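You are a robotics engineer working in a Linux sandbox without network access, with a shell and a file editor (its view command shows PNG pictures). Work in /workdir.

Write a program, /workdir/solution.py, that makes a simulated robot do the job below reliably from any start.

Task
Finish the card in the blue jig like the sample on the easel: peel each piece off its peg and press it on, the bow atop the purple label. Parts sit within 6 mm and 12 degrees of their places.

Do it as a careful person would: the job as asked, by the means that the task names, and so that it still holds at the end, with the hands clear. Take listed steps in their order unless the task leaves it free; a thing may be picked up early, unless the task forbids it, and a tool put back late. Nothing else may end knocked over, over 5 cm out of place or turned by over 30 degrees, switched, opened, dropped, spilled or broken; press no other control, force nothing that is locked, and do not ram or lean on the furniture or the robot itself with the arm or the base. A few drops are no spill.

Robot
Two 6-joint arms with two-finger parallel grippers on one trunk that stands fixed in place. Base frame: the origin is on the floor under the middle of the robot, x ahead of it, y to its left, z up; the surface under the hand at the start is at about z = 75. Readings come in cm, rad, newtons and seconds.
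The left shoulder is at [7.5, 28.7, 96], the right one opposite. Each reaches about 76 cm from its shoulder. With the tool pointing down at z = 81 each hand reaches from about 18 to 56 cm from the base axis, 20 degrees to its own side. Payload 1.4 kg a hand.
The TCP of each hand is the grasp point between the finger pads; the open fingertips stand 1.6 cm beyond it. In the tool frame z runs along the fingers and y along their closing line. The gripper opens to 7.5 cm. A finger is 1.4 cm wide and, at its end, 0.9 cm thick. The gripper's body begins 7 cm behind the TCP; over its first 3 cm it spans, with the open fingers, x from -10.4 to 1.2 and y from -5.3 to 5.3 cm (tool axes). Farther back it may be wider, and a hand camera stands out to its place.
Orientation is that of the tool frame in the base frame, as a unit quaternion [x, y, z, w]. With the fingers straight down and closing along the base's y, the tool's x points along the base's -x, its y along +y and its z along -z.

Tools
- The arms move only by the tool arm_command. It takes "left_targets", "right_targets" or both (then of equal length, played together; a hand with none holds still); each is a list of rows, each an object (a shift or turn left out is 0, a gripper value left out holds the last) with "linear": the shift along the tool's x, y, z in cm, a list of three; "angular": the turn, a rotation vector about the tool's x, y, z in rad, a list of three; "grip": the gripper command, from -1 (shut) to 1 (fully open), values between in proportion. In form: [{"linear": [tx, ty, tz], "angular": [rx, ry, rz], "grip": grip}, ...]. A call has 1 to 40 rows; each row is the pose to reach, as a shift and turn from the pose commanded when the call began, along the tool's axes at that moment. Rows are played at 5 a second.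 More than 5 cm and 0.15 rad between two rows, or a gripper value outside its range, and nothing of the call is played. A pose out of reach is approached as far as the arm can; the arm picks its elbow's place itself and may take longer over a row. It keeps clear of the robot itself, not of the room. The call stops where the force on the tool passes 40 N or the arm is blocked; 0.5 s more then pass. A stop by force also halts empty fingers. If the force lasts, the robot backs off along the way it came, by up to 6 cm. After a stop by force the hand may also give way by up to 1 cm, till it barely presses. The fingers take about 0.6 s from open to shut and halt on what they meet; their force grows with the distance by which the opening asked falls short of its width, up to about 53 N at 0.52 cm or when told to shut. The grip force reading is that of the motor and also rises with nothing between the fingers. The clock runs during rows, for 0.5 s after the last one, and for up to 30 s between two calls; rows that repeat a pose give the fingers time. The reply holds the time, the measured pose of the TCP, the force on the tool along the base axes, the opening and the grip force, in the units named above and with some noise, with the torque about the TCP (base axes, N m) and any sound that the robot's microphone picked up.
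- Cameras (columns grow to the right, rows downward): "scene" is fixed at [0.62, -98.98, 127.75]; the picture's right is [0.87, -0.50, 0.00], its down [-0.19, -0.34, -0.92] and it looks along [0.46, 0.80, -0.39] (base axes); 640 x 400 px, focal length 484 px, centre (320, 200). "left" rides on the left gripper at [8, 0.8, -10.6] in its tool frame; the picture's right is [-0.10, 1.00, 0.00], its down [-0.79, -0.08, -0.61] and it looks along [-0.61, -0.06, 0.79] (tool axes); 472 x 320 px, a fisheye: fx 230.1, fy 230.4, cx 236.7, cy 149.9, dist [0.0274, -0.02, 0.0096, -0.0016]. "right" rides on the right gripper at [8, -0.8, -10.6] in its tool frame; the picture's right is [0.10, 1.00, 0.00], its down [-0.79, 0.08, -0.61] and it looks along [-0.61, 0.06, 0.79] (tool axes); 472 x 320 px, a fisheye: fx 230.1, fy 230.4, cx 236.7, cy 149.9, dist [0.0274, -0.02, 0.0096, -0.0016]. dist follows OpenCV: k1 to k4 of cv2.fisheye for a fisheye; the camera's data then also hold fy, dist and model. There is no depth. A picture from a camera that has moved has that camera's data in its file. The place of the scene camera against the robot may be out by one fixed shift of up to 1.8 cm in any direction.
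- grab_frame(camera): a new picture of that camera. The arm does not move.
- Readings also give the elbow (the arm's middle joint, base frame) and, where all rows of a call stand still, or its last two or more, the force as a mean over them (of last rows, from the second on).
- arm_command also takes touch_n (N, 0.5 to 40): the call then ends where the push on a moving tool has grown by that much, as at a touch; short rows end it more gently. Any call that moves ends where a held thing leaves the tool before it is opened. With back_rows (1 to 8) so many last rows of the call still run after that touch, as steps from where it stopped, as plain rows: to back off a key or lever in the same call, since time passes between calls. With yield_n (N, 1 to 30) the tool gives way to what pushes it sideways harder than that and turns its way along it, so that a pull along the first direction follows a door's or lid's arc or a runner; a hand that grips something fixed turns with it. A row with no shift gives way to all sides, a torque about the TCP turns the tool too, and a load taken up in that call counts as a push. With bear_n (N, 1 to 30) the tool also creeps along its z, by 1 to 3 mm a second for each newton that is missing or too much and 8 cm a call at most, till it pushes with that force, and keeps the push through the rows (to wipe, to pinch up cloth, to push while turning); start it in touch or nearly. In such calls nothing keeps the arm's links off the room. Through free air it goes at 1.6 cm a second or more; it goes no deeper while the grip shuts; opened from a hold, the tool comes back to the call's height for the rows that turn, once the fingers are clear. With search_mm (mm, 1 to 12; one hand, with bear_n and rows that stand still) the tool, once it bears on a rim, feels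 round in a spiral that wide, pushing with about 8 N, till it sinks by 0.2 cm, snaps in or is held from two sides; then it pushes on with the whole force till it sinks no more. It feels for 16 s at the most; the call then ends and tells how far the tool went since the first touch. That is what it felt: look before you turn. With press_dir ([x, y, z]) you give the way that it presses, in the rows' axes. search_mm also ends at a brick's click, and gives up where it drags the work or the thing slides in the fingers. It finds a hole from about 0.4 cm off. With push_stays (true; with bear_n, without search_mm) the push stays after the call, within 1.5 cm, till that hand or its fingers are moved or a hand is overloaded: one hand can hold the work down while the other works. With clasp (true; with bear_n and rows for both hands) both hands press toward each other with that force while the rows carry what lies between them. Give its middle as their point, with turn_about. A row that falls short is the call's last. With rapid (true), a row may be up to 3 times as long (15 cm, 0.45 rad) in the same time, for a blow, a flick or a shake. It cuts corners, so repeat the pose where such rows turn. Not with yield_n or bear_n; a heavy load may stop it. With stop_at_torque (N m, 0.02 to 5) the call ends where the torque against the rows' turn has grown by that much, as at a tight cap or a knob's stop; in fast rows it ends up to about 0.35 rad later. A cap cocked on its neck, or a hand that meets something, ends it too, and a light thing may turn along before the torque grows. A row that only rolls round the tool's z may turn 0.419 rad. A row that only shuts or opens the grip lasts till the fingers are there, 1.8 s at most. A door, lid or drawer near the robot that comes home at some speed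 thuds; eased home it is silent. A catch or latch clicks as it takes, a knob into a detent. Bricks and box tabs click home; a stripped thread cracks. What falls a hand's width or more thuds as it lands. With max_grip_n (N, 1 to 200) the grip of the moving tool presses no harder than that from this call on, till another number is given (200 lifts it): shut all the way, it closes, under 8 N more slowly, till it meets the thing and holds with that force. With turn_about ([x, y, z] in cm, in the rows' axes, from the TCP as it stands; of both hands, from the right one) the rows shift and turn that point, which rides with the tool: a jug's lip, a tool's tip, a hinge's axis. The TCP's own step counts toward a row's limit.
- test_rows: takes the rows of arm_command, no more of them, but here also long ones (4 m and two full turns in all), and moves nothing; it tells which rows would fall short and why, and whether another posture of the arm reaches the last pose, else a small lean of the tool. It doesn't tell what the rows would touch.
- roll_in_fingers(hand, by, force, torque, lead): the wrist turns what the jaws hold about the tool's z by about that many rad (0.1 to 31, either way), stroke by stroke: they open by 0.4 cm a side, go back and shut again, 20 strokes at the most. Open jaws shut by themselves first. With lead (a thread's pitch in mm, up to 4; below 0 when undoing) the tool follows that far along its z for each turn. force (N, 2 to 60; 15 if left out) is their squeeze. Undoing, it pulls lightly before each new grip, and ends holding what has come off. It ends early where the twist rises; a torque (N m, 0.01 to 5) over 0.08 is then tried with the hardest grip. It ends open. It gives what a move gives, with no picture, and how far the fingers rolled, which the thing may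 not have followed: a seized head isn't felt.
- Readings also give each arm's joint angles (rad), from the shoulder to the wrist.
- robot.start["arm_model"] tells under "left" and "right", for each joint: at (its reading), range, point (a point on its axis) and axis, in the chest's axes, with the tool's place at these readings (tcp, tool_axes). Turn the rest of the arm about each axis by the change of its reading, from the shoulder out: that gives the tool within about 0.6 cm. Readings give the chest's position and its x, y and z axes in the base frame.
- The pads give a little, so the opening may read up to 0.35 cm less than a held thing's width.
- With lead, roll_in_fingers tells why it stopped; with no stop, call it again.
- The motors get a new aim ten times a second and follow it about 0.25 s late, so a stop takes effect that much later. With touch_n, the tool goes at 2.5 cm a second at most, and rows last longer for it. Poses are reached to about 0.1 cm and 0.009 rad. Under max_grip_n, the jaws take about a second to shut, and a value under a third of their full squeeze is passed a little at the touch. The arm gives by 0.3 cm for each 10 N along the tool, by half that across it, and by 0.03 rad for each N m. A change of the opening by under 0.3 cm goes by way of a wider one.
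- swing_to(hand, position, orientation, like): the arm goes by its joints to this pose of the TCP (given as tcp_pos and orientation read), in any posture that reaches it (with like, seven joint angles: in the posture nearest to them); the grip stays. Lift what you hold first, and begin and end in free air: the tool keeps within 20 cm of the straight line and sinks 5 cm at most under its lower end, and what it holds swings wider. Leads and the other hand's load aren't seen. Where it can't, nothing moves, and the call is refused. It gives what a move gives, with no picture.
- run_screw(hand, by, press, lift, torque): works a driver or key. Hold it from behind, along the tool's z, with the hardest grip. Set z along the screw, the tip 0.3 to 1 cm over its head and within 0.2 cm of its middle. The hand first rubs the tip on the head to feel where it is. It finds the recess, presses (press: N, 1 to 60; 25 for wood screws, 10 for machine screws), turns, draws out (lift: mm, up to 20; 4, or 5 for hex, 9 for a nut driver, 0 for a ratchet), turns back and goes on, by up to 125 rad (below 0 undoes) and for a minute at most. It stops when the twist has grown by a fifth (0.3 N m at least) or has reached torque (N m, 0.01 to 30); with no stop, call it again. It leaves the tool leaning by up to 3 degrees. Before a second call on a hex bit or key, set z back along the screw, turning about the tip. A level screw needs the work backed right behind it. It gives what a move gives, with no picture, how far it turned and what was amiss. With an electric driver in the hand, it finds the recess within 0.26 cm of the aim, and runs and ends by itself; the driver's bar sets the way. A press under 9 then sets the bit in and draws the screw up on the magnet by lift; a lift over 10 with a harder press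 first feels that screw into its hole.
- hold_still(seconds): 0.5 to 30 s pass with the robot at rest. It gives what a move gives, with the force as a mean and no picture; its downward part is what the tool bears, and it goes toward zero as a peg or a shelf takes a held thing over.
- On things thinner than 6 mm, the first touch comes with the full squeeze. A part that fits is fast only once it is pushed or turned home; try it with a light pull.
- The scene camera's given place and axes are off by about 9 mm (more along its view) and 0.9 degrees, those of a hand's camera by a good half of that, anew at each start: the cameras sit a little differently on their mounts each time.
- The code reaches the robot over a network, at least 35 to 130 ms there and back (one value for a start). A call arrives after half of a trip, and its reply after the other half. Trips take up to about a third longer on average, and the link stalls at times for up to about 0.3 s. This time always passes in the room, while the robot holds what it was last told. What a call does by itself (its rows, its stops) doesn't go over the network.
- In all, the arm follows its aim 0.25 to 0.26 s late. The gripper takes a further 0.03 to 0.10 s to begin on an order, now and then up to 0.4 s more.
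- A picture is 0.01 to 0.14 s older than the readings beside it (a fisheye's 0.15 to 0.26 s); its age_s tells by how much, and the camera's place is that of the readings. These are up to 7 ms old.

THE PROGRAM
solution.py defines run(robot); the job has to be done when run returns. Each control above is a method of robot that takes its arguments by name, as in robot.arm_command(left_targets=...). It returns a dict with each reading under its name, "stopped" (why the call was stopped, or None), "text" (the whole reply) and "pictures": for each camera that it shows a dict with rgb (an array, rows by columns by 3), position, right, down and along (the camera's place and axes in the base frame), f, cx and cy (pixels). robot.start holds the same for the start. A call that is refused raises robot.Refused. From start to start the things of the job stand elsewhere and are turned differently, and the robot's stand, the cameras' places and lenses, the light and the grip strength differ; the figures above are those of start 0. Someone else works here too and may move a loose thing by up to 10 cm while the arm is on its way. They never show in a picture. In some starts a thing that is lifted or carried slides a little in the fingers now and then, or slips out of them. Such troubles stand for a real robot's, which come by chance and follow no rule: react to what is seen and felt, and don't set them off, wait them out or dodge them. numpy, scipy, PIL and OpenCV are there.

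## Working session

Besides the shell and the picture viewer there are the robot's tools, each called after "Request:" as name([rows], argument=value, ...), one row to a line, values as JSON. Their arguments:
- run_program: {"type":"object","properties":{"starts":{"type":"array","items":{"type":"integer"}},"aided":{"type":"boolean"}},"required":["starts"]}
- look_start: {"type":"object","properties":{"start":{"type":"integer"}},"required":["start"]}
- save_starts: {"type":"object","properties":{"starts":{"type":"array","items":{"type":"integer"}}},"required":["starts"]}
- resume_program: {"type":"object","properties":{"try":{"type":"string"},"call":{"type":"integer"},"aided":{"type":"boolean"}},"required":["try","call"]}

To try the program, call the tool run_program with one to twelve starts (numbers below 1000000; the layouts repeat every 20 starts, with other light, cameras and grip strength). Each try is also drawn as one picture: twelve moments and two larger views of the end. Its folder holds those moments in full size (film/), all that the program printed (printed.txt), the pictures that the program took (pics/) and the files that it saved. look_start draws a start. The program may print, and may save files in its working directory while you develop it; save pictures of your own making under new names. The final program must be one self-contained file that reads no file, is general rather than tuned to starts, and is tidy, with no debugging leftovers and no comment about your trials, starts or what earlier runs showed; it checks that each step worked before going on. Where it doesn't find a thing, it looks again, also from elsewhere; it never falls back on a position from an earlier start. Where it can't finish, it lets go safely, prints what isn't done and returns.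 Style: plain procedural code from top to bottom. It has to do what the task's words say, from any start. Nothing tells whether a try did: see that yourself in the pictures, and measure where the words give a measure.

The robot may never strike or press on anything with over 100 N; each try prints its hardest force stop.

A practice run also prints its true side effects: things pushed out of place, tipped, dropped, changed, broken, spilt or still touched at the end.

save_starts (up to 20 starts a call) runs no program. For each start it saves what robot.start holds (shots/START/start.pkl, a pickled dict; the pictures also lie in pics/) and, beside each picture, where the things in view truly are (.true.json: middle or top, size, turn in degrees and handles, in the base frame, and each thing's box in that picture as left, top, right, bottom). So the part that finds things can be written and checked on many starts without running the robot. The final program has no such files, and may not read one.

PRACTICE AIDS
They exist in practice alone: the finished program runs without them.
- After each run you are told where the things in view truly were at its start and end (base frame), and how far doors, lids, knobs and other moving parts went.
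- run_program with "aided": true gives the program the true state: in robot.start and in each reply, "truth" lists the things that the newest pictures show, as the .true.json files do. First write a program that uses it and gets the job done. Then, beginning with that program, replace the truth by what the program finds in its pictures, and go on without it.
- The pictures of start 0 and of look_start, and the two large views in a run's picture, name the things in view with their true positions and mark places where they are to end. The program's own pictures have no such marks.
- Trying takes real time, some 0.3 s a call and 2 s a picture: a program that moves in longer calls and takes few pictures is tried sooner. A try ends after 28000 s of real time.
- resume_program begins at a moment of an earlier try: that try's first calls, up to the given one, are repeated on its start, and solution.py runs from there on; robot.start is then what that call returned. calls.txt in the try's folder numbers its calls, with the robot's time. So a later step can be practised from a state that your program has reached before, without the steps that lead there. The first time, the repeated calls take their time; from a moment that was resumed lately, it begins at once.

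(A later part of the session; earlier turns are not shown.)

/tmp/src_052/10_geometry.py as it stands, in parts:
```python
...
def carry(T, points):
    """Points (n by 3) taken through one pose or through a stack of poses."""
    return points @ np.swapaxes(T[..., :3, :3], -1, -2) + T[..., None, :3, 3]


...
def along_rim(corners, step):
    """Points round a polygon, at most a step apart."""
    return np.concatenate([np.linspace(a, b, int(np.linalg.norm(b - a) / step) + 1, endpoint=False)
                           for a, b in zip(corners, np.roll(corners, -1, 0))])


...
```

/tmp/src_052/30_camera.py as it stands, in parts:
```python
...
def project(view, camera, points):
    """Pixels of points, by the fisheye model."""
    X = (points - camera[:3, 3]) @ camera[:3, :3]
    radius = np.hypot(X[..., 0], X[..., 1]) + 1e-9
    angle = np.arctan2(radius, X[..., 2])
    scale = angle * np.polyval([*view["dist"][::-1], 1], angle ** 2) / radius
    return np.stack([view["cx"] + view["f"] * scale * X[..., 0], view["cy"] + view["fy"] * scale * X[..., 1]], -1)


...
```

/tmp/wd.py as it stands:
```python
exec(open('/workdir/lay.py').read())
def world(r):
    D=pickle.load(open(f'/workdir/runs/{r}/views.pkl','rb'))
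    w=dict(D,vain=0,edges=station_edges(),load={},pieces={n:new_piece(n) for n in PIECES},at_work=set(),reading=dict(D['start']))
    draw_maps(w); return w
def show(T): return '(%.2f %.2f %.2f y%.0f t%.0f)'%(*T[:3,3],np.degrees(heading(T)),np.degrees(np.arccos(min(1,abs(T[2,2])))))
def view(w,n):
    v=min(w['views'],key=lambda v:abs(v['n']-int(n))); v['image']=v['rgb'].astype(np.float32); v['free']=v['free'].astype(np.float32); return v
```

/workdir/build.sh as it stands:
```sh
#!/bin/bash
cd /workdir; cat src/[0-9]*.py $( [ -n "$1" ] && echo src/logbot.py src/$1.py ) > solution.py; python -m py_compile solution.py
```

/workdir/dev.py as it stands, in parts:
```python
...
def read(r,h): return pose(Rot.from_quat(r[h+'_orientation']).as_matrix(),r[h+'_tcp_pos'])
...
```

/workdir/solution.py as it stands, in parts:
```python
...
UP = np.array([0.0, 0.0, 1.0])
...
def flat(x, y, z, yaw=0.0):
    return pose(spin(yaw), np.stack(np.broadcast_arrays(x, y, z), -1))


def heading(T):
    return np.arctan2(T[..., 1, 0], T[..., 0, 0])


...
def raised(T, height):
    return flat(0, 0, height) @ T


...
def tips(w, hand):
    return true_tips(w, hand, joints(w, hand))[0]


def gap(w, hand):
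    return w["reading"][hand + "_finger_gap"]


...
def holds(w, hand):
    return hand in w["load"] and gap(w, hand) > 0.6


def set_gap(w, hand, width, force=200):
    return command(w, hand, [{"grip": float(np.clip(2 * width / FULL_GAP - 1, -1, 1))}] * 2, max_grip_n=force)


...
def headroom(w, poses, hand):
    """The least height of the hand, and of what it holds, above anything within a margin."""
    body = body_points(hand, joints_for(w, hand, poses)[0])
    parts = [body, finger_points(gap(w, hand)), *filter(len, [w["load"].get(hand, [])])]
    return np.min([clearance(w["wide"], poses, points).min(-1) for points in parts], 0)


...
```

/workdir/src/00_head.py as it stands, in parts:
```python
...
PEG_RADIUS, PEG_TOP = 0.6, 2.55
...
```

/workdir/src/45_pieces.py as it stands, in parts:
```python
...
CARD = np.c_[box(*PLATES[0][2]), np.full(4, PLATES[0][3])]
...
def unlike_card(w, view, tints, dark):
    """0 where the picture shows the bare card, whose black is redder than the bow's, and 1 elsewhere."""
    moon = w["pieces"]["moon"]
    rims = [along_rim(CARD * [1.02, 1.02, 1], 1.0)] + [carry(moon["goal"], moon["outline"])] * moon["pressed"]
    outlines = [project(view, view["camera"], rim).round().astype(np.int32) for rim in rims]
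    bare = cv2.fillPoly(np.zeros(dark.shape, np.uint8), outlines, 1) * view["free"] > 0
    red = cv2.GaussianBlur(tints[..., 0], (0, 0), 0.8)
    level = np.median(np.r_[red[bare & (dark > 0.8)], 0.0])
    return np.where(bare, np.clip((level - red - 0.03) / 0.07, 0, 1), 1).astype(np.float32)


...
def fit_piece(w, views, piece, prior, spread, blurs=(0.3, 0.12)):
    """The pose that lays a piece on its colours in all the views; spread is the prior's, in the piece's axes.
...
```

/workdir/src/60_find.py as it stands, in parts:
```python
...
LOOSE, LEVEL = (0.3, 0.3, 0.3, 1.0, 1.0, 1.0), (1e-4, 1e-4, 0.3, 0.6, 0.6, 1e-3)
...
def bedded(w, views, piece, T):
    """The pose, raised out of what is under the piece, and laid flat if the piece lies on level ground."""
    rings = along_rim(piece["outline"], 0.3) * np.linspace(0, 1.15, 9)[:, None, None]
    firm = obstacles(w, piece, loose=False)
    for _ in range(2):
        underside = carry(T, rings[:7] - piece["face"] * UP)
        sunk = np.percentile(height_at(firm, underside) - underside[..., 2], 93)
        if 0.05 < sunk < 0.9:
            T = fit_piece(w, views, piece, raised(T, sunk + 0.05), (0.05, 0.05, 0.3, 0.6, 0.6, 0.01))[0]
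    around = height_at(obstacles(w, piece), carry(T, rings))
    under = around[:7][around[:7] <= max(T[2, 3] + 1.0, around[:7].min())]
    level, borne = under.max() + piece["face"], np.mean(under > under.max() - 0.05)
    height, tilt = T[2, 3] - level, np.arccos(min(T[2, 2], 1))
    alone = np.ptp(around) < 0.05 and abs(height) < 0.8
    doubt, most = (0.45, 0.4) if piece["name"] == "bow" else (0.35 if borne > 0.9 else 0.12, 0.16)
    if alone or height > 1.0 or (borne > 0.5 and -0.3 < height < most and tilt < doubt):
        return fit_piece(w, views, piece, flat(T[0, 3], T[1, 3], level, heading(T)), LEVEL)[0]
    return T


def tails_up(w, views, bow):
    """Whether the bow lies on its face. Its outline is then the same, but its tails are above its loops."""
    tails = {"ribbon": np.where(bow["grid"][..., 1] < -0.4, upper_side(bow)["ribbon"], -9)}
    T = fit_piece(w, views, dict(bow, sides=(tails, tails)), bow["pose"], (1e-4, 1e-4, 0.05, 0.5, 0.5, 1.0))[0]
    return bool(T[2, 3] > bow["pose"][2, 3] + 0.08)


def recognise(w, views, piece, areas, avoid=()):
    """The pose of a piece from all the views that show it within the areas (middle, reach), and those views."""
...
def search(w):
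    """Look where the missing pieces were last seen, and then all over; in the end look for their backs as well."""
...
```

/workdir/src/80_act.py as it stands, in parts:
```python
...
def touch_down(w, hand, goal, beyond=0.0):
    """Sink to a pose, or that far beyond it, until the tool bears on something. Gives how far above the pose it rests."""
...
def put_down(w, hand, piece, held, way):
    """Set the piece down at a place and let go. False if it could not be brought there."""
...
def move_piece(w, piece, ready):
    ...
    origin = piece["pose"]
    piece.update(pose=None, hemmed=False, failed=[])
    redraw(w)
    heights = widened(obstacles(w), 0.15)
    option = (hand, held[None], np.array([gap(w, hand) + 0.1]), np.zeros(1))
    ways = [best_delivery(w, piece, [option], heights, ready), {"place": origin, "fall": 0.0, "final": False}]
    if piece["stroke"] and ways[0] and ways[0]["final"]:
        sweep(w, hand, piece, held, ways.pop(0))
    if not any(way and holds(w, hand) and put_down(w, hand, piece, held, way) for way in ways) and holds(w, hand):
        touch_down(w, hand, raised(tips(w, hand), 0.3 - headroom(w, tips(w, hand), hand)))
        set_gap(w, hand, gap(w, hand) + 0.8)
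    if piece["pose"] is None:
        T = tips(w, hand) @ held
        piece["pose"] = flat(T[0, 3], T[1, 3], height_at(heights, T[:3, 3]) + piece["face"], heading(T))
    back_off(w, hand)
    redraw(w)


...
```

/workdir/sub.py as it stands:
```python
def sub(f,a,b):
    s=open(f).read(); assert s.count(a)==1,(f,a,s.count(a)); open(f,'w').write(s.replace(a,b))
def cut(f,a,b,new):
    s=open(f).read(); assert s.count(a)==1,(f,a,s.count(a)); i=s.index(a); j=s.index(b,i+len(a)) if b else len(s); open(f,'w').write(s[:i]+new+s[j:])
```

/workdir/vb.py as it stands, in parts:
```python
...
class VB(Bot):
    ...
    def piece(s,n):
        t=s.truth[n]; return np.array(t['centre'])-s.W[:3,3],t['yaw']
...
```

View /tmp/v.png

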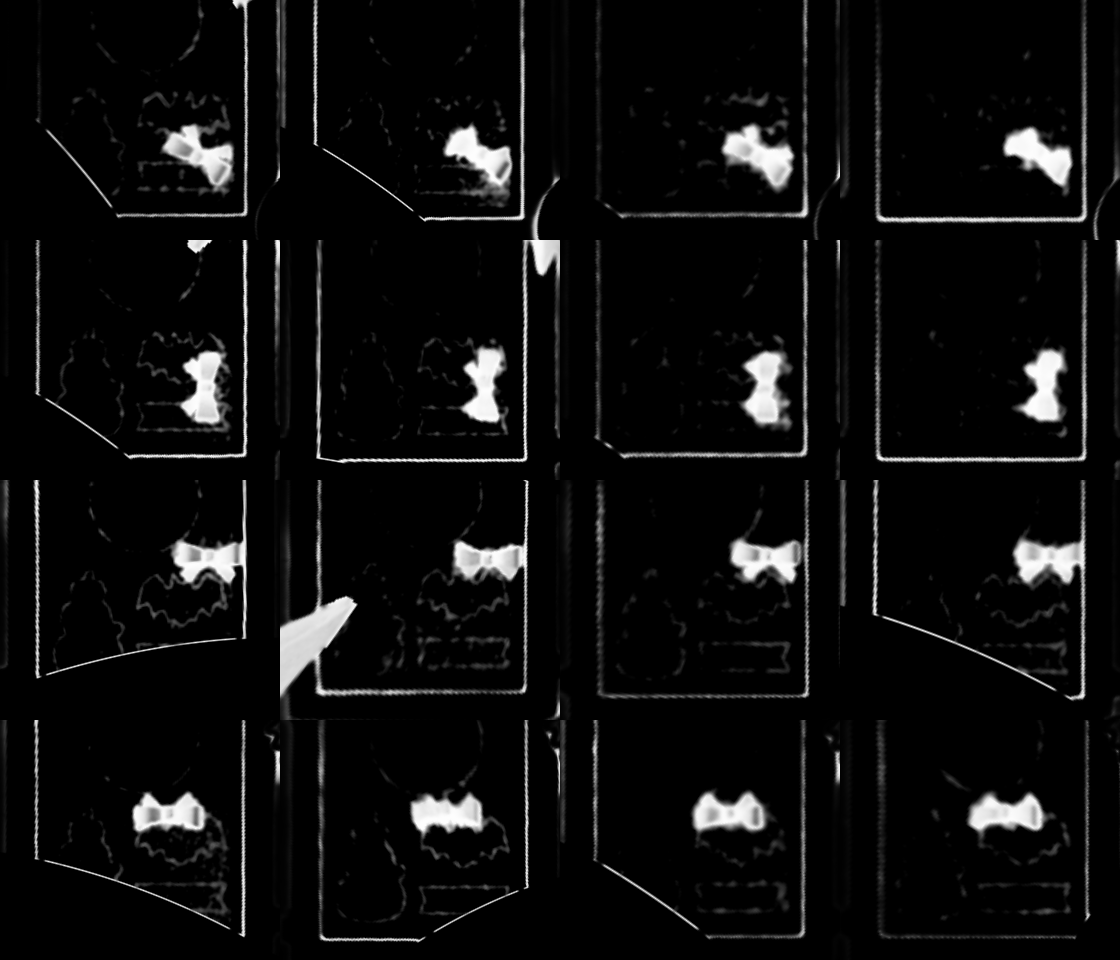

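```bash
cd /workdir; cat > /tmp/p.py <<'EOF'
from sub import *
sub('src/30_camera.py','''np.polyval([*view["dist"][::-1], 1], angle ** 2) / radius''','''np.polyval([*view["dist"][::-1], 1], np.minimum(angle, 1.6) ** 2) / radius''')
EOF
PYTHONPATH=. python /tmp/p.py; cat > /tmp/t5.py <<'EOF'
exec(open('/tmp/wd.py').read())
import re
areas = [((20, 6, 0.7), (32, 19)), ((22, 0, PEG_TOP + 0.4), (9, 6))]
for r in ['054_start106','054_start107','054_start108','052_start79','058_start6']:
    w=world(r); p=w['pieces']['bow']
    L=open(f'runs/{r}/log.txt').read().split('\n')
    tr=[tuple(map(float,m.groups())) for l in L if 'bow' in l for m in [re.search(r'true\((\S+) (\S+) ',l)] if m]
    ns=[v['n'] for v in w['views'] if v['tips'][2,3]>5][::2]; found=0
    for n in ns:
        v=view(w,n); p['pose']=None
        T,good=recognise(w,[v],p,areas)
        if T is not None:
            found+=1
            if np.linalg.norm(np.array(tr)-T[:2,3],axis=1).min()>1.6: print('  false',r,n,show(T),fit_piece(w,[v],p,T,LOOSE)[1:])
        v.pop('maps'); v.pop('image')
    print(r,len(ns),found)
EOF
time python /tmp/t5.py
```

```text
  false 054_start106 16 (18.66 -0.63 0.88 y24 t0) (array([1.]), array([0.77]))
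  false 054_start106 70 (19.56 -1.58 0.88 y21 t0) (array([1.]), array([0.9]))
  false 054_start106 110 (17.96 -1.07 0.88 y25 t0) (array([1.]), array([0.77]))
  false 054_start106 163 (18.88 -2.78 0.88 y25 t0) (array([1.]), array([0.77]))
  false 054_start106 210 (19.43 -1.51 0.88 y16 t0) (array([1.]), array([0.78]))
054_start106 15 11
  false 054_start107 159 (14.18 -4.75 2.83 y168 t0) (array([0.62]), array([0.85]))
054_start107 14 8
054_start108 15 13
052_start79 14 9
  false 058_start6 92 (24.75 0.10 0.88 y-162 t0) (array([0.67]), array([0.63]))
  false 058_start6 142 (24.79 -3.07 0.88 y-164 t0) (array([1.]), array([0.77]))
  false 058_start6 206 (19.37 -1.32 0.88 y-160 t0) (array([1.]), array([0.77]))
  false 058_start6 271 (19.93 -2.64 0.88 y-163 t0) (array([1.]), array([0.77]))
  false 058_start6 418 (18.84 -2.75 0.88 y-171 t0) (array([1.]), array([0.79]))
  false 058_start6 470 (18.42 -2.07 0.88 y-164 t0) (array([1.]), array([0.77]))
  false 058_start6 490 (23.53 -0.17 0.88 y-170 t0) (array([0.97]), array([0.76]))
058_start6 38 24
real	1m52.246s
user	1m32.835s
sys	0m1.548s
```

```bash
cd /workdir; cat > /tmp/p.py <<'EOF'
from sub import *
sub('src/60_find.py','''        return fit_piece(w, views, piece, flat(T[0, 3], T[1, 3], level, heading(T)), LEVEL)[0]
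''','''        sight = T[:3, 3] - views[0]["camera"][:3, 3] if len(views) == 1 else UP
        return fit_piece(w, views, piece, flat(*T[:3, 3] - height * sight / sight[2], heading(T)), LEVEL)[0]
''')
sub('src/80_act.py','''    if not any(way and holds(w, hand) and put_down(w, hand, piece, held, way) for way in ways) and holds(w, hand):
        touch_down(w, hand, raised(tips(w, hand), 0.3 - headroom(w, tips(w, hand), hand)))
        set_gap(w, hand, gap(w, hand) + 0.8)
''','''    for way in filter(None, ways):
        if not holds(w, hand) or put_down(w, hand, piece, held, way):
            break
        piece["failed"].append((hand, grasp["pose"]))
    if piece["pose"] is None and holds(w, hand):
        touch_down(w, hand, raised(tips(w, hand), 0.3 - headroom(w, tips(w, hand), hand)))
        set_gap(w, hand, gap(w, hand) + 0.8)
''')
EOF
PYTHONPATH=. python /tmp/p.py; time python /tmp/t5.py; ./build.sh dev; python -c "import ast;ast.parse(open('solution.py').read())"
```

```text
054_start106 15 11
  false 054_start107 159 (14.23 -4.79 2.83 y167 t0) (array([0.62]), array([0.86]))
054_start107 14 8
054_start108 15 13
052_start79 14 9
058_start6 38 24
real	1m35.947s
user	1m28.607s
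sys	0m1.372s
```

Request:
run_program(starts=[126,197,119,109,111,116], aided=true)

```text
start 126: the program crashed; ended at 549 s after 247 calls; force stops 0; side effects: none; picture: runs/060_start126/film.png
truly, at the start (base frame, cm): moon sticker middle [45.1, -6.4, 75.2], turned 82.0 degrees; round label sticker middle [43.4, -25.0, 75.2], turned 114.0 degrees; pumpkin sticker middle [27.9, -28.1, 75.6], turned -13.0 degrees; bat sticker middle [21.6, -1.7, 75.7], turned -152.0 degrees; banner sticker middle [35.7, -5.9, 75.8], turned -171.0 degrees; ribbon bow middle [30.9, -15.9, 76.0], turned -66.0 degrees; bare black card middle [31.5, 6.0, 75.7], turned -90.0 degrees; glue stick cap middle [50.0, 4.5, 82.8], turned 90.0 degrees; sample easel middle [28.5, 25.0, 82.5], turned -93.0 degrees; glue stick middle [50.0, 4.5, 79.0], turned 90.0 degrees; punch lever middle [57.8, -13.5, 80.4], turned to -0.0 degrees (shut 0.0, open 17.0); circle punch middle [58.0, -13.5, 77.3], turned 90.0 degrees; tablet middle [61.5, -42.4, 75.8], turned 90.0 degrees; purple card strip middle [62.0, -4.5, 75.0], turned 93.0 degrees; burnisher middle [68.0, -27.0, 75.2], turned 90.0 degrees
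truly, at the end (base frame, cm): moon sticker middle [34.8, 5.8, 76.0], turned -18.0 degrees; round label sticker middle [43.4, -25.0, 75.2], turned 114.0 degrees; pumpkin sticker middle [28.1, 8.6, 76.0], turned -88.0 degrees; bat sticker middle [29.5, 3.9, 76.0], turned -90.0 degrees; banner sticker middle [26.6, 4.1, 76.0], turned -89.0 degrees; ribbon bow middle [30.9, -15.9, 76.0], turned -66.0 degrees; tablet power key middle [58.0, -28.7, 75.8], slid to -0.0 (shut 0.0, open 0.2); circle punch middle [58.0, -13.5, 77.3], turned 90.0 degrees; punch lever middle [57.8, -13.5, 80.4], turned to -0.0 degrees (shut 0.0, open 17.0); burnisher middle [68.0, -27.0, 75.2], turned 90.0 degrees; sample easel middle [28.5, 25.0, 82.5], turned -93.0 degrees; purple card strip middle [62.0, -4.5, 75.0], turned 93.0 degrees; tablet middle [61.5, -42.4, 75.8], turned 90.0 degrees; button dish middle [70.5, -16.0, 76.2], turned 90.0 degrees; glue stick cap middle [50.0, 4.5, 82.8], turned 90.0 degrees; glue stick middle [50.0, 4.5, 79.0], turned 90.0 degrees
truly, parts that move: punch lever turns from 0 (shut) to 17 (open) degrees: -0 at the start, -0 to -0 on the way, -0 at the end; press crank turns from 0 (shut) to 1440 (open) degrees: 0 at the start, 0 to 0 on the way, 0 at the end; tablet power key slides from 0 (shut) to 2 (open) mm: -0 at the start, -0 to -0 on the way, -0 at the end; steel roller turns from -10 (shut) to 1100 (open) degrees: 0 at the start, 0 to 0 on the way, 0 at the end
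Traceback (most recent call last):
  File "solution.py", line 1753, in run
    try: _run(robot)
         ~~~~^^^^^^^
  File "solution.py", line 1671, in run
    finish_card(w)
    ~~~~~~~~~~~^^^
  File "solution.py", line 1658, in finish_card
    lay_pieces(w)
    ~~~~~~~~~~^^^
  File "solution.py", line 1627, in lay_pieces
    if measure(w, piece):
       ~~~~~~~^^^^^^^^^^
  File "solution.py", line 1712, in g
    r=f(*a,**k)
  File "solution.py", line 1126, in measure
    found, good = recognise(w, views, piece, [(point, (3, 3))])
                  ~~~~~~~~~^^^^^^^^^^^^^^^^^^^^^^^^^^^^^^^^^^^^
  File "solution.py", line 1058, in recognise
    spots = [(*spot(w, view, piece, *area, avoid), view) for view in views for area in areas]
               ~~~~^^^^^^^^^^^^^^^^^^^^^^^^^^^^^^
  File "solution.py", line 832, in spot
    maps = colour_maps(w, view)
  File "solution.py", line 818, in colour_maps
    view["maps"] = dict(maps, dark=dark, ribbon=dark * unlike_card(w, view, tints, dark),
                                                       ~~~~~~~~~~~^^^^^^^^^^^^^^^^^^^^^^
  File "solution.py", line 802, in unlike_card
    rims = [along_rim(CARD * [1.02, 1.02, 1], 1.0)] + [carry(moon["goal"], moon["outline"])] * moon["pressed"]
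                                                      ~~~~~~~~~~~~~~~~~~~~~~~~~~~~~~~~~~~~~~~^~~~~~~~~~~~~~~~~
TypeError: can't multiply sequence by non-int of type 'numpy.bool'

start 197: the program crashed; ended at 859 s after 323 calls; force stops 0; side effects: none; picture: runs/060_start197/film.png
truly, at the start (base frame, cm): moon sticker middle [38.8, -12.0, 75.2], turned 23.0 degrees; round label sticker middle [17.4, -16.8, 75.6], turned -122.0 degrees; pumpkin sticker middle [24.3, 2.5, 75.6], turned -121.0 degrees; bat sticker middle [38.0, -3.4, 75.2], turned 40.0 degrees; banner sticker middle [36.0, -24.4, 75.2], turned -93.0 degrees; ribbon bow middle [16.1, -5.8, 75.4], turned 131.0 degrees; bare black card middle [26.5, 11.0, 75.7], turned -90.0 degrees; glue stick cap middle [45.0, 9.5, 82.8], turned 90.0 degrees; glue stick middle [45.0, 9.5, 79.0], turned 90.0 degrees; sample easel middle [24.9, 25.9, 82.5], turned -86.0 degrees; punch lever middle [52.8, -8.5, 80.4], turned to -0.0 degrees (shut 0.0, open 17.0); tablet middle [56.5, -37.4, 75.8], turned 90.0 degrees; circle punch middle [53.0, -8.5, 77.3], turned 90.0 degrees; purple card strip middle [57.0, 0.5, 75.0], turned 93.0 degrees; burnisher middle [63.0, -22.1, 75.2], turned 90.0 degrees; pick-up tool middle [68.5, -20.6, 75.9], turned -13.0 degrees
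truly, at the end (base frame, cm): moon sticker middle [29.8, 10.9, 76.0], turned -117.0 degrees; round label sticker middle [17.4, -16.8, 75.6], turned -122.0 degrees; pumpkin sticker middle [23.3, 13.7, 76.0], turned -90.0 degrees; bat sticker middle [24.5, 9.0, 76.0], turned -90.0 degrees; banner sticker middle [21.6, 9.0, 76.0], turned -89.0 degrees; ribbon bow middle [27.4, -5.9, 76.0], turned -177.0 degrees; sample easel middle [24.9, 25.9, 82.5], turned -86.0 degrees; circle punch middle [53.0, -8.5, 77.3], turned 90.0 degrees; bare black card middle [26.5, 11.0, 75.7], turned -90.0 degrees; tablet power key middle [53.0, -23.7, 75.8], slid to -0.0 (shut 0.0, open 0.2); punch lever middle [52.8, -8.5, 80.4], turned to -0.0 degrees (shut 0.0, open 17.0); glue stick middle [45.0, 9.5, 79.0], turned 90.0 degrees; glue stick cap middle [45.0, 9.5, 82.8], turned 90.0 degrees; purple card strip middle [57.0, 0.5, 75.0], turned 93.0 degrees; tablet middle [56.5, -37.4, 75.8], turned 90.0 degrees; burnisher middle [63.0, -22.1, 75.2], turned 90.0 degrees
truly, parts that move: punch lever turns from 0 (shut) to 17 (open) degrees: -0 at the start, -0 to -0 on the way, -0 at the end; steel roller turns from -10 (shut) to 1100 (open) degrees: 0 at the start, 0 to 0 on the way, 0 at the end; press crank turns from 0 (shut) to 1440 (open) degrees: 0 at the start, 0 to 0 on the way, 0 at the end; tablet power key slides from 0 (shut) to 2 (open) mm: -0 at the start, -0 to -0 on the way, -0 at the end
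Traceback (most recent call last):
  File "solution.py", line 1753, in run
    try: _run(robot)
         ~~~~^^^^^^^
  File "solution.py", line 1671, in run
    finish_card(w)
    ~~~~~~~~~~~^^^
  File "solution.py", line 1658, in finish_card
    lay_pieces(w)
    ~~~~~~~~~~^^^
  File "solution.py", line 1627, in lay_pieces
    if measure(w, piece):
       ~~~~~~~^^^^^^^^^^
  File "solution.py", line 1712, in g
    r=f(*a,**k)
  File "solution.py", line 1126, in measure
    found, good = recognise(w, views, piece, [(point, (3, 3))])
                  ~~~~~~~~~^^^^^^^^^^^^^^^^^^^^^^^^^^^^^^^^^^^^
  File "solution.py", line 1058, in recognise
    spots = [(*spot(w, view, piece, *area, avoid), view) for view in views for area in areas]
               ~~~~^^^^^^^^^^^^^^^^^^^^^^^^^^^^^^
  File "solution.py", line 832, in spot
    maps = colour_maps(w, view)
  File "solution.py", line 818, in colour_maps
    view["maps"] = dict(maps, dark=dark, ribbon=dark * unlike_card(w, view, tints, dark),
                                                       ~~~~~~~~~~~^^^^^^^^^^^^^^^^^^^^^^
  File "solution.py", line 802, in unlike_card
    rims = [along_rim(CARD * [1.02, 1.02, 1], 1.0)] + [carry(moon["goal"], moon["outline"])] * moon["pressed"]
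                                                      ~~~~~~~~~~~~~~~~~~~~~~~~~~~~~~~~~~~~~~~^~~~~~~~~~~~~~~~~
TypeError: can't multiply sequence by non-int of type 'numpy.bool'

start 119: the program crashed; ended at 217 s after 89 calls; force stops 0; side effects: none; picture: runs/060_start119/film.png
truly, at the start (base frame, cm): moon sticker middle [23.6, 5.7, 76.0], turned 154.0 degrees; round label sticker middle [17.2, -23.2, 75.2], turned -118.0 degrees; pumpkin sticker middle [39.7, -16.6, 75.2], turned -171.0 degrees; bat sticker middle [17.0, -11.9, 75.6], turned -177.0 degrees; banner sticker middle [34.8, -10.7, 75.7], turned -99.0 degrees; ribbon bow middle [35.2, 3.7, 76.0], turned -62.0 degrees; bare black card middle [26.5, 11.0, 75.7], turned -90.0 degrees; glue stick cap middle [45.0, 9.5, 82.8], turned 90.0 degrees; glue stick middle [45.0, 9.5, 79.0], turned 90.0 degrees; punch lever middle [52.8, -8.5, 80.4], turned to -0.0 degrees (shut 0.0, open 17.0); sample easel middle [36.8, 26.9, 82.5], turned -93.0 degrees; circle punch middle [53.0, -8.5, 77.3], turned 90.0 degrees; purple card strip middle [57.0, 0.5, 75.0], turned 93.0 degrees; burnisher middle [63.0, -22.0, 75.2], turned 90.0 degrees; button dish middle [65.5, -11.0, 76.2], turned 90.0 degrees; tablet middle [56.5, -37.4, 75.8], turned 90.0 degrees
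truly, at the end (base frame, cm): moon sticker middle [29.7, 10.8, 76.0], turned 174.0 degrees; round label sticker middle [17.2, -23.2, 75.2], turned -118.0 degrees; pumpkin sticker middle [39.7, -16.6, 75.2], turned -171.0 degrees; bat sticker middle [17.0, -11.9, 75.6], turned -177.0 degrees; ribbon bow middle [43.5, -0.8, 75.4], turned -76.0 degrees; bare black card middle [26.5, 11.0, 75.7], turned -90.0 degrees; sample easel middle [36.8, 26.9, 82.5], turned -93.0 degrees; circle punch middle [53.0, -8.5, 77.3], turned 90.0 degrees; punch lever middle [52.8, -8.5, 80.4], turned to -0.0 degrees (shut 0.0, open 17.0); glue stick middle [45.0, 9.5, 79.0], turned 90.0 degrees; glue stick cap middle [45.0, 9.5, 82.8], turned 90.0 degrees; tablet power key middle [53.0, -23.7, 75.8], slid to -0.0 (shut 0.0, open 0.2); purple card strip middle [57.0, 0.5, 75.0], turned 93.0 degrees; press crank middle [71.0, 30.9, 88.2], turned to 0.0 degrees (shut 0.0, open 1440.0); burnisher middle [63.0, -22.0, 75.2], turned 90.0 degrees; button dish middle [65.5, -11.0, 76.2], turned 90.0 degrees
truly, parts that move: punch lever turns from 0 (shut) to 17 (open) degrees: -0 at the start, -0 to -0 on the way, -0 at the end; steel roller turns from -10 (shut) to 1100 (open) degrees: 0 at the start, 0 to 0 on the way, 0 at the end; press crank turns from 0 (shut) to 1440 (open) degrees: 0 at the start, 0 to 0 on the way, 0 at the end; tablet power key slides from 0 (shut) to 2 (open) mm: -0 at the start, -0 to -0 on the way, -0 at the end
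Traceback (most recent call last):
  File "solution.py", line 1753, in run
    try: _run(robot)
         ~~~~^^^^^^^
  File "solution.py", line 1671, in run
    finish_card(w)
    ~~~~~~~~~~~^^^
  File "solution.py", line 1658, in finish_card
    lay_pieces(w)
    ~~~~~~~~~~^^^
  File "solution.py", line 1627, in lay_pieces
    if measure(w, piece):
       ~~~~~~~^^^^^^^^^^
  File "solution.py", line 1712, in g
    r=f(*a,**k)
  File "solution.py", line 1126, in measure
    found, good = recognise(w, views, piece, [(point, (3, 3))])
                  ~~~~~~~~~^^^^^^^^^^^^^^^^^^^^^^^^^^^^^^^^^^^^
  File "solution.py", line 1058, in recognise
    spots = [(*spot(w, view, piece, *area, avoid), view) for view in views for area in areas]
               ~~~~^^^^^^^^^^^^^^^^^^^^^^^^^^^^^^
  File "solution.py", line 832, in spot
    maps = colour_maps(w, view)
  File "solution.py", line 818, in colour_maps
    view["maps"] = dict(maps, dark=dark, ribbon=dark * unlike_card(w, view, tints, dark),
                                                       ~~~~~~~~~~~^^^^^^^^^^^^^^^^^^^^^^
  File "solution.py", line 802, in unlike_card
    rims = [along_rim(CARD * [1.02, 1.02, 1], 1.0)] + [carry(moon["goal"], moon["outline"])] * moon["pressed"]
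                                                      ~~~~~~~~~~~~~~~~~~~~~~~~~~~~~~~~~~~~~~~^~~~~~~~~~~~~~~~~
TypeError: can't multiply sequence by non-int of type 'numpy.bool'

start 109: the program crashed; ended at 709 s after 289 calls; force stops 0; side effects: none; picture: runs/060_start109/film.png
truly, at the start (base frame, cm): moon sticker middle [35.5, -3.3, 77.8], turned -90.0 degrees; round label sticker middle [42.2, -2.5, 75.2], turned -149.0 degrees; pumpkin sticker middle [43.5, -24.3, 75.2], turned -137.0 degrees; bat sticker middle [24.7, -20.6, 75.8], turned 133.0 degrees; banner sticker middle [24.2, -15.3, 75.8], turned -4.0 degrees; ribbon bow middle [42.7, -11.0, 75.4], turned 38.0 degrees; bare black card middle [31.5, 11.0, 75.7], turned -90.0 degrees; glue stick cap middle [50.0, 9.5, 82.8], turned 90.0 degrees; glue stick middle [50.0, 9.5, 79.0], turned 90.0 degrees; sample easel middle [42.6, 28.1, 82.5], turned -106.0 degrees; punch lever middle [57.8, -8.5, 80.4], turned to -0.0 degrees (shut 0.0, open 17.0); circle punch middle [58.0, -8.5, 77.3], turned 90.0 degrees; purple card strip middle [62.0, 0.5, 75.0], turned 93.0 degrees; tablet middle [61.5, -37.4, 75.8], turned 90.0 degrees; burnisher middle [68.0, -22.0, 75.2], turned 90.0 degrees
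truly, at the end (base frame, cm): moon sticker middle [34.8, 10.8, 76.0], turned -30.0 degrees; round label sticker middle [42.2, -2.5, 75.2], turned -149.0 degrees; pumpkin sticker middle [28.2, 13.8, 76.0], turned -91.0 degrees; bat sticker middle [29.5, 9.1, 76.0], turned -88.0 degrees; banner sticker middle [26.6, 8.9, 76.0], turned -90.0 degrees; ribbon bow middle [42.7, -11.0, 75.4], turned 38.0 degrees; bare black card middle [31.4, 11.0, 75.7], turned -90.0 degrees; glue stick cap middle [50.0, 9.5, 82.8], turned 90.0 degrees; glue stick middle [50.0, 9.5, 79.0], turned 90.0 degrees; sample easel middle [42.6, 28.1, 82.5], turned -106.0 degrees; circle punch middle [58.0, -8.5, 77.3], turned 90.0 degrees; punch lever middle [57.8, -8.5, 80.4], turned to -0.0 degrees (shut 0.0, open 17.0); purple card strip middle [62.0, 0.5, 75.0], turned 93.0 degrees; tablet middle [61.5, -37.4, 75.8], turned 90.0 degrees; button dish middle [70.5, -11.0, 76.2], turned 90.0 degrees; embossing press middle [76.0, 21.0, 83.4], turned 90.0 degrees
truly, parts that move: punch lever turns from 0 (shut) to 17 (open) degrees: -0 at the start, -0 to -0 on the way, -0 at the end; press crank turns from 0 (shut) to 1440 (open) degrees: 0 at the start, 0 to 0 on the way, 0 at the end; steel roller turns from -10 (shut) to 1100 (open) degrees: 0 at the start, 0 to 0 on the way, 0 at the end; tablet power key slides from 0 (shut) to 2 (open) mm: -0 at the start, -0 to -0 on the way, -0 at the end
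Traceback (most recent call last):
  File "solution.py", line 1753, in run
    try: _run(robot)
         ~~~~^^^^^^^
  File "solution.py", line 1671, in run
    finish_card(w)
    ~~~~~~~~~~~^^^
  File "solution.py", line 1658, in finish_card
    lay_pieces(w)
    ~~~~~~~~~~^^^
  File "solution.py", line 1627, in lay_pieces
    if measure(w, piece):
       ~~~~~~~^^^^^^^^^^
  File "solution.py", line 1712, in g
    r=f(*a,**k)
  File "solution.py", line 1126, in measure
    found, good = recognise(w, views, piece, [(point, (3, 3))])
                  ~~~~~~~~~^^^^^^^^^^^^^^^^^^^^^^^^^^^^^^^^^^^^
  File "solution.py", line 1058, in recognise
    spots = [(*spot(w, view, piece, *area, avoid), view) for view in views for area in areas]
               ~~~~^^^^^^^^^^^^^^^^^^^^^^^^^^^^^^
  File "solution.py", line 832, in spot
    maps = colour_maps(w, view)
  File "solution.py", line 818, in colour_maps
    view["maps"] = dict(maps, dark=dark, ribbon=dark * unlike_card(w, view, tints, dark),
                                                       ~~~~~~~~~~~^^^^^^^^^^^^^^^^^^^^^^
  File "solution.py", line 802, in unlike_card
    rims = [along_rim(CARD * [1.02, 1.02, 1], 1.0)] + [carry(moon["goal"], moon["outline"])] * moon["pressed"]
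                                                      ~~~~~~~~~~~~~~~~~~~~~~~~~~~~~~~~~~~~~~~^~~~~~~~~~~~~~~~~
TypeError: can't multiply sequence by non-int of type 'numpy.bool'

start 111: the program crashed; ended at 653 s after 278 calls; force stops 0; side effects: none; picture: runs/060_start111/film.png
truly, at the start (base frame, cm): moon sticker middle [47.8, 6.4, 75.9], turned 150.0 degrees; round label sticker middle [46.9, -13.5, 75.8], turned 41.0 degrees; pumpkin sticker middle [56.0, -18.1, 75.2], turned 6.0 degrees; bat sticker middle [58.6, -8.7, 75.2], turned -28.0 degrees; banner sticker middle [36.5, -10.2, 75.2], turned 58.0 degrees; ribbon bow middle [46.0, -4.6, 76.0], turned 177.0 degrees; bare black card middle [46.5, 16.0, 75.7], turned -90.0 degrees; glue stick cap middle [65.0, 14.5, 82.8], turned 90.0 degrees; sample easel middle [53.8, 35.9, 82.5], turned -73.0 degrees; glue stick middle [65.0, 14.5, 79.0], turned 90.0 degrees
truly, at the end (base frame, cm): moon sticker middle [49.7, 15.6, 76.0], turned 50.0 degrees; round label sticker middle [46.9, -13.5, 75.8], turned 41.0 degrees; pumpkin sticker middle [43.3, 18.5, 76.0], turned -90.0 degrees; bat sticker middle [44.4, 14.1, 76.0], turned -92.0 degrees; banner sticker middle [41.6, 14.0, 76.0], turned -91.0 degrees; ribbon bow middle [46.0, -4.6, 76.0], turned 177.0 degrees; circle punch middle [73.0, -3.5, 77.3], turned 90.0 degrees; punch lever middle [72.8, -3.5, 80.4], turned to -0.0 degrees (shut 0.0, open 17.0); sample easel middle [53.8, 35.9, 82.5], turned -73.0 degrees; bare black card middle [46.5, 16.0, 75.7], turned -90.0 degrees; glue stick cap middle [65.0, 14.5, 82.8], turned 90.0 degrees; glue stick middle [65.0, 14.5, 79.0], turned 90.0 degrees; purple card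 strip middle [77.0, 5.5, 75.0], turned 93.0 degrees; tablet middle [76.5, -32.4, 75.8], turned 90.0 degrees; button dish middle [85.5, -6.0, 76.2], turned 90.0 degrees; pick-up tool middle [88.5, -15.6, 75.9], turned -13.0 degrees
truly, parts that move: punch lever turns from 0 (shut) to 17 (open) degrees: -0 at the start, -0 to -0 on the way, -0 at the end; press crank turns from 0 (shut) to 1440 (open) degrees: 0 at the start, 0 to 0 on the way, 0 at the end; steel roller turns from -10 (shut) to 1100 (open) degrees: 0 at the start, 0 to 0 on the way, 0 at the end; tablet power key slides from 0 (shut) to 2 (open) mm: -0 at the start, -0 to -0 on the way, -0 at the end
Traceback (most recent call last):
  File "solution.py", line 1753, in run
    try: _run(robot)
         ~~~~^^^^^^^
  File "solution.py", line 1671, in run
    finish_card(w)
    ~~~~~~~~~~~^^^
  File "solution.py", line 1658, in finish_card
    lay_pieces(w)
    ~~~~~~~~~~^^^
  File "solution.py", line 1627, in lay_pieces
    if measure(w, piece):
       ~~~~~~~^^^^^^^^^^
  File "solution.py", line 1712, in g
    r=f(*a,**k)
  File "solution.py", line 1126, in measure
    found, good = recognise(w, views, piece, [(point, (3, 3))])
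                  ~~~~~~~~~^^^^^^^^^^^^^^^^^^^^^^^^^^^^^^^^^^^^
  File "solution.py", line 1058, in recognise
    spots = [(*spot(w, view, piece, *area, avoid), view) for view in views for area in areas]
               ~~~~^^^^^^^^^^^^^^^^^^^^^^^^^^^^^^
  File "solution.py", line 832, in spot
    maps = colour_maps(w, view)
  File "solution.py", line 818, in colour_maps
    view["maps"] = dict(maps, dark=dark, ribbon=dark * unlike_card(w, view, tints, dark),
                                                       ~~~~~~~~~~~^^^^^^^^^^^^^^^^^^^^^^
  File "solution.py", line 802, in unlike_card
    rims = [along_rim(CARD * [1.02, 1.02, 1], 1.0)] + [carry(moon["goal"], moon["outline"])] * moon["pressed"]
                                                      ~~~~~~~~~~~~~~~~~~~~~~~~~~~~~~~~~~~~~~~^~~~~~~~~~~~~~~~~
TypeError: can't multiply sequence by non-int of type 'numpy.bool'

start 116: the program crashed; ended at 823 s after 365 calls; force stops 0; side effects: none; picture: runs/060_start116/film.png
truly, at the start (base frame, cm): moon sticker middle [60.3, -7.5, 75.2], turned 83.0 degrees; round label sticker middle [42.5, 4.8, 75.8], turned -137.0 degrees; pumpkin sticker middle [53.1, 11.3, 76.0], turned -9.0 degrees; bat sticker middle [38.3, -19.8, 75.2], turned -6.0 degrees; banner sticker middle [53.8, -16.1, 75.8], turned -167.0 degrees; ribbon bow middle [35.6, -6.7, 75.4], turned 70.0 degrees; bare black card middle [46.5, 16.0, 75.7], turned -90.0 degrees; sample easel middle [44.7, 35.7, 82.5], turned -105.0 degrees; glue stick cap middle [65.0, 14.5, 82.8], turned 90.0 degrees; glue stick middle [65.0, 14.5, 79.0], turned 90.0 degrees
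truly, at the end (base frame, cm): moon sticker middle [49.8, 15.8, 76.0], turned -104.0 degrees; round label sticker middle [42.5, 4.8, 75.8], turned -137.0 degrees; pumpkin sticker middle [43.2, 18.6, 76.0], turned -89.0 degrees; bat sticker middle [44.2, 14.0, 76.0], turned -91.0 degrees; banner sticker middle [41.7, 13.8, 76.0], turned -90.0 degrees; ribbon bow middle [35.6, -6.7, 75.4], turned 70.0 degrees; bare black card middle [46.5, 16.0, 75.7], turned -90.0 degrees; glue stick cap middle [65.0, 14.5, 82.8], turned 90.0 degrees; glue stick middle [65.0, 14.5, 79.0], turned 90.0 degrees; circle punch middle [73.0, -3.5, 77.3], turned 90.0 degrees; punch lever middle [72.8, -3.5, 80.4], turned to -0.0 degrees (shut 0.0, open 17.0); sample easel middle [44.7, 35.7, 82.5], turned -105.0 degrees; purple card strip middle [77.0, 5.5, 75.0], turned 93.0 degrees; button dish middle [85.5, -6.0, 76.2], turned 90.0 degrees; craft button middle [86.5, 2.5, 75.1], turned 90.0 degrees; burnisher middle [83.0, -17.1, 75.2], turned 90.0 degrees
truly, parts that move: punch lever turns from 0 (shut) to 17 (open) degrees: -0 at the start, -0 to -0 on the way, -0 at the end; press crank turns from 0 (shut) to 1440 (open) degrees: 0 at the start, 0 to 0 on the way, 0 at the end; tablet power key slides from 0 (shut) to 2 (open) mm: -0 at the start, -0 to -0 on the way, -0 at the end; steel roller turns from -10 (shut) to 1100 (open) degrees: 0 at the start, 0 to 0 on the way, 0 at the end
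Traceback (most recent call last):
  File "solution.py", line 1753, in run
    try: _run(robot)
         ~~~~^^^^^^^
  File "solution.py", line 1671, in run
    finish_card(w)
    ~~~~~~~~~~~^^^
  File "solution.py", line 1658, in finish_card
    lay_pieces(w)
    ~~~~~~~~~~^^^
  File "solution.py", line 1627, in lay_pieces
    if measure(w, piece):
       ~~~~~~~^^^^^^^^^^
  File "solution.py", line 1712, in g
    r=f(*a,**k)
  File "solution.py", line 1126, in measure
    found, good = recognise(w, views, piece, [(point, (3, 3))])
                  ~~~~~~~~~^^^^^^^^^^^^^^^^^^^^^^^^^^^^^^^^^^^^
  File "solution.py", line 1058, in recognise
    spots = [(*spot(w, view, piece, *area, avoid), view) for view in views for area in areas]
               ~~~~^^^^^^^^^^^^^^^^^^^^^^^^^^^^^^
  File "solution.py", line 832, in spot
    maps = colour_maps(w, view)
  File "solution.py", line 818, in colour_maps
    view["maps"] = dict(maps, dark=dark, ribbon=dark * unlike_card(w, view, tints, dark),
                                                       ~~~~~~~~~~~^^^^^^^^^^^^^^^^^^^^^^
  File "solution.py", line 802, in unlike_card
    rims = [along_rim(CARD * [1.02, 1.02, 1], 1.0)] + [carry(moon["goal"], moon["outline"])] * moon["pressed"]
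                                                      ~~~~~~~~~~~~~~~~~~~~~~~~~~~~~~~~~~~~~~~^~~~~~~~~~~~~~~~~
TypeError: can't multiply sequence by non-int of type 'numpy.bool'
```

```bash
cd /workdir; cat > /tmp/p.py <<'EOF'
from sub import *
sub('src/45_pieces.py','''    moon = w["pieces"]["moon"]
    rims = [along_rim(CARD * [1.02, 1.02, 1], 1.0)] + [carry(moon["goal"], moon["outline"])] * moon["pressed"]
''','''    moon, rims = w["pieces"]["moon"], [along_rim(CARD * [1.02, 1.02, 1], 1.0)]
    if moon["pressed"]:
        rims.append(carry(moon["goal"], moon["outline"]))
''')
EOF
PYTHONPATH=. python /tmp/p.py; grep -nE '\] \* [a-z(]|\) \* \(|first \*|beside \*' src/[0-9]*.py | grep -vE 'np\.|@' | cut -c1-170; cat > /tmp/t6.py <<'EOF'
exec(open('/tmp/wd.py').read())
import re
for r in ['054_start106','054_start107','054_start108','052_start79','058_start6','058_start4','058_start2']:
    w=world(r); p=w['pieces']['bow']
    for k in ('moon','label'): w['pieces'][k].update(pressed=np.bool_(True),pose=w['pieces'][k]['goal'])
    for l in open(f'runs/{r}/log.txt'):
        m=re.search(r'MEASURE bow.*True \((\S+) (\S+) (\S+) y(\S+) t(\S+)\) (true\(.*\)).*#(\d+)',l)
        if m and abs(float(m[1]))<2:
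            vs=[view(w,v['n']) for v in w['views'] if v['n']<=int(m[7])][-2:]
            p['pose']=None; T,good=recognise(w,vs,p,[(p['goal'][:3,3],(3,3))]); p['pose']=T
            print(r,m.groups()[:4],show(T),m[6],tails_up(w,good,p),fit_piece(w,vs,p,T,LOOSE)[2])
EOF
python /tmp/t6.py; ./build.sh dev
```

```text
src/30_camera.py:48:    tall, shown = w["fixed"] * (w["fixed"] > w["ground"]), (points[..., 1] > TABLE_EDGE) & lit & in_sight(w, eye, points)
src/30_camera.py:51:    return view["free"] * shown
src/30_camera.py:99:            points += [a + (b - a) * (i + 0.5) / count for i in range(count)]
src/30_camera.py:100:            along += [side * (a - b)] * count
src/30_camera.py:106:        score = (g[:, 8:-4] - g[:, 4:-8]) * (g[:, :-12] < 105) * (g[:, 12:] > g[:, :-12] + 45) * near
src/30_camera.py:150:        score = (level[:, 8:-4] - level[:, 4:-8]) * alike * inside * free[:, 12:] * free[:, :-12] * near
src/40_map.py:24:    for bounds, top in KEEP_OUT + [EASEL_ROOM] * (w["easel"] is None):
src/45_pieces.py:170:            score += cv2.matchTemplate(planes[colour] * (0.35 + 0.65 * shown), inside / inside.sum(), cv2.TM_CCORR)
src/45_pieces.py:171:            score -= cv2.matchTemplate(planes[colour] * (0.3 + 1.2 * shown), ring / ring.sum(), cv2.TM_CCORR)
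src/45_pieces.py:192:                seen = cv2.GaussianBlur(maps[colour] * maps["table"], (0, 0), sigma) / (table + 1e-3)
src/70_plan.py:19:    underside = frames[:, :3, 3] - piece["face"] * at[:3, 2]
src/70_plan.py:106:        cost += (hand == failed_hand) * (2 * ((angle < 0.4) & (distance < 1.5)) + 2 * ((angle < 0.06) & (distance < 0.3)))
src/80_act.py:148:    piece["waits"] += [way["place"]] * (not way["final"])
src/80_act.py:259:    piece["failed"] += [(hand, goal)] * (not bore)
src/80_act.py:301:        blocking = [p for p in others if lies_on(p, piece)] + first * (step == 0) + beside * piece["hemmed"]
054_start106 ('0.66', '3.57', '1.88', '4') (0.67 3.57 1.88 y4 t0) true(0.7 3.5 2.0 y4 t0) False [0.95 0.95]
054_start107 ('0.45', '3.89', '1.88', '-0') (0.48 3.91 1.88 y-0 t0) true(0.6 4.0 2.0 y0 t0) False [0.95 0.96]
054_start108 ('0.60', '3.77', '1.88', '-3') (0.62 3.78 1.88 y-3 t0) true(0.7 3.7 2.0 y-4 t0) False [0.97 0.95]
052_start79 ('0.58', '3.91', '1.88', '-0') (0.61 3.91 1.88 y0 t0) true(0.6 3.9 2.0 y0 t0) False [0.94 0.9 ]
058_start6 ('0.45', '3.78', '1.88', '-1') (0.45 3.78 1.88 y-1 t0) true(0.5 3.8 2.0 y178 t180) True [0.91 0.94]
058_start6 ('0.62', '3.70', '1.88', '-2') (0.64 3.71 1.88 y-2 t0) true(0.7 3.7 2.0 y-1 t0) False [0.97 0.91]
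058_start4 ('0.57', '3.77', '1.88', '-2') (0.57 3.78 1.88 y-2 t0) true(0.7 3.9 2.0 y178 t180) True [0.93 0.91]
058_start4 ('0.28', '4.00', '1.88', '0') (0.28 4.00 1.88 y0 t0) true(0.4 4.1 2.0 y0 t0) False [0.95 0.97]
058_start2 ('0.52', '3.62', '1.88', '-1') (0.55 3.62 1.88 y-1 t0) true(0.6 3.6 2.0 y179 t180) True [0.91 0.89]
058_start2 ('0.62', '3.86', '1.88', '-2') (0.63 3.86 1.88 y-2 t0) true(0.7 3.9 2.0 y-4 t0) False [0.97 0.96]
```

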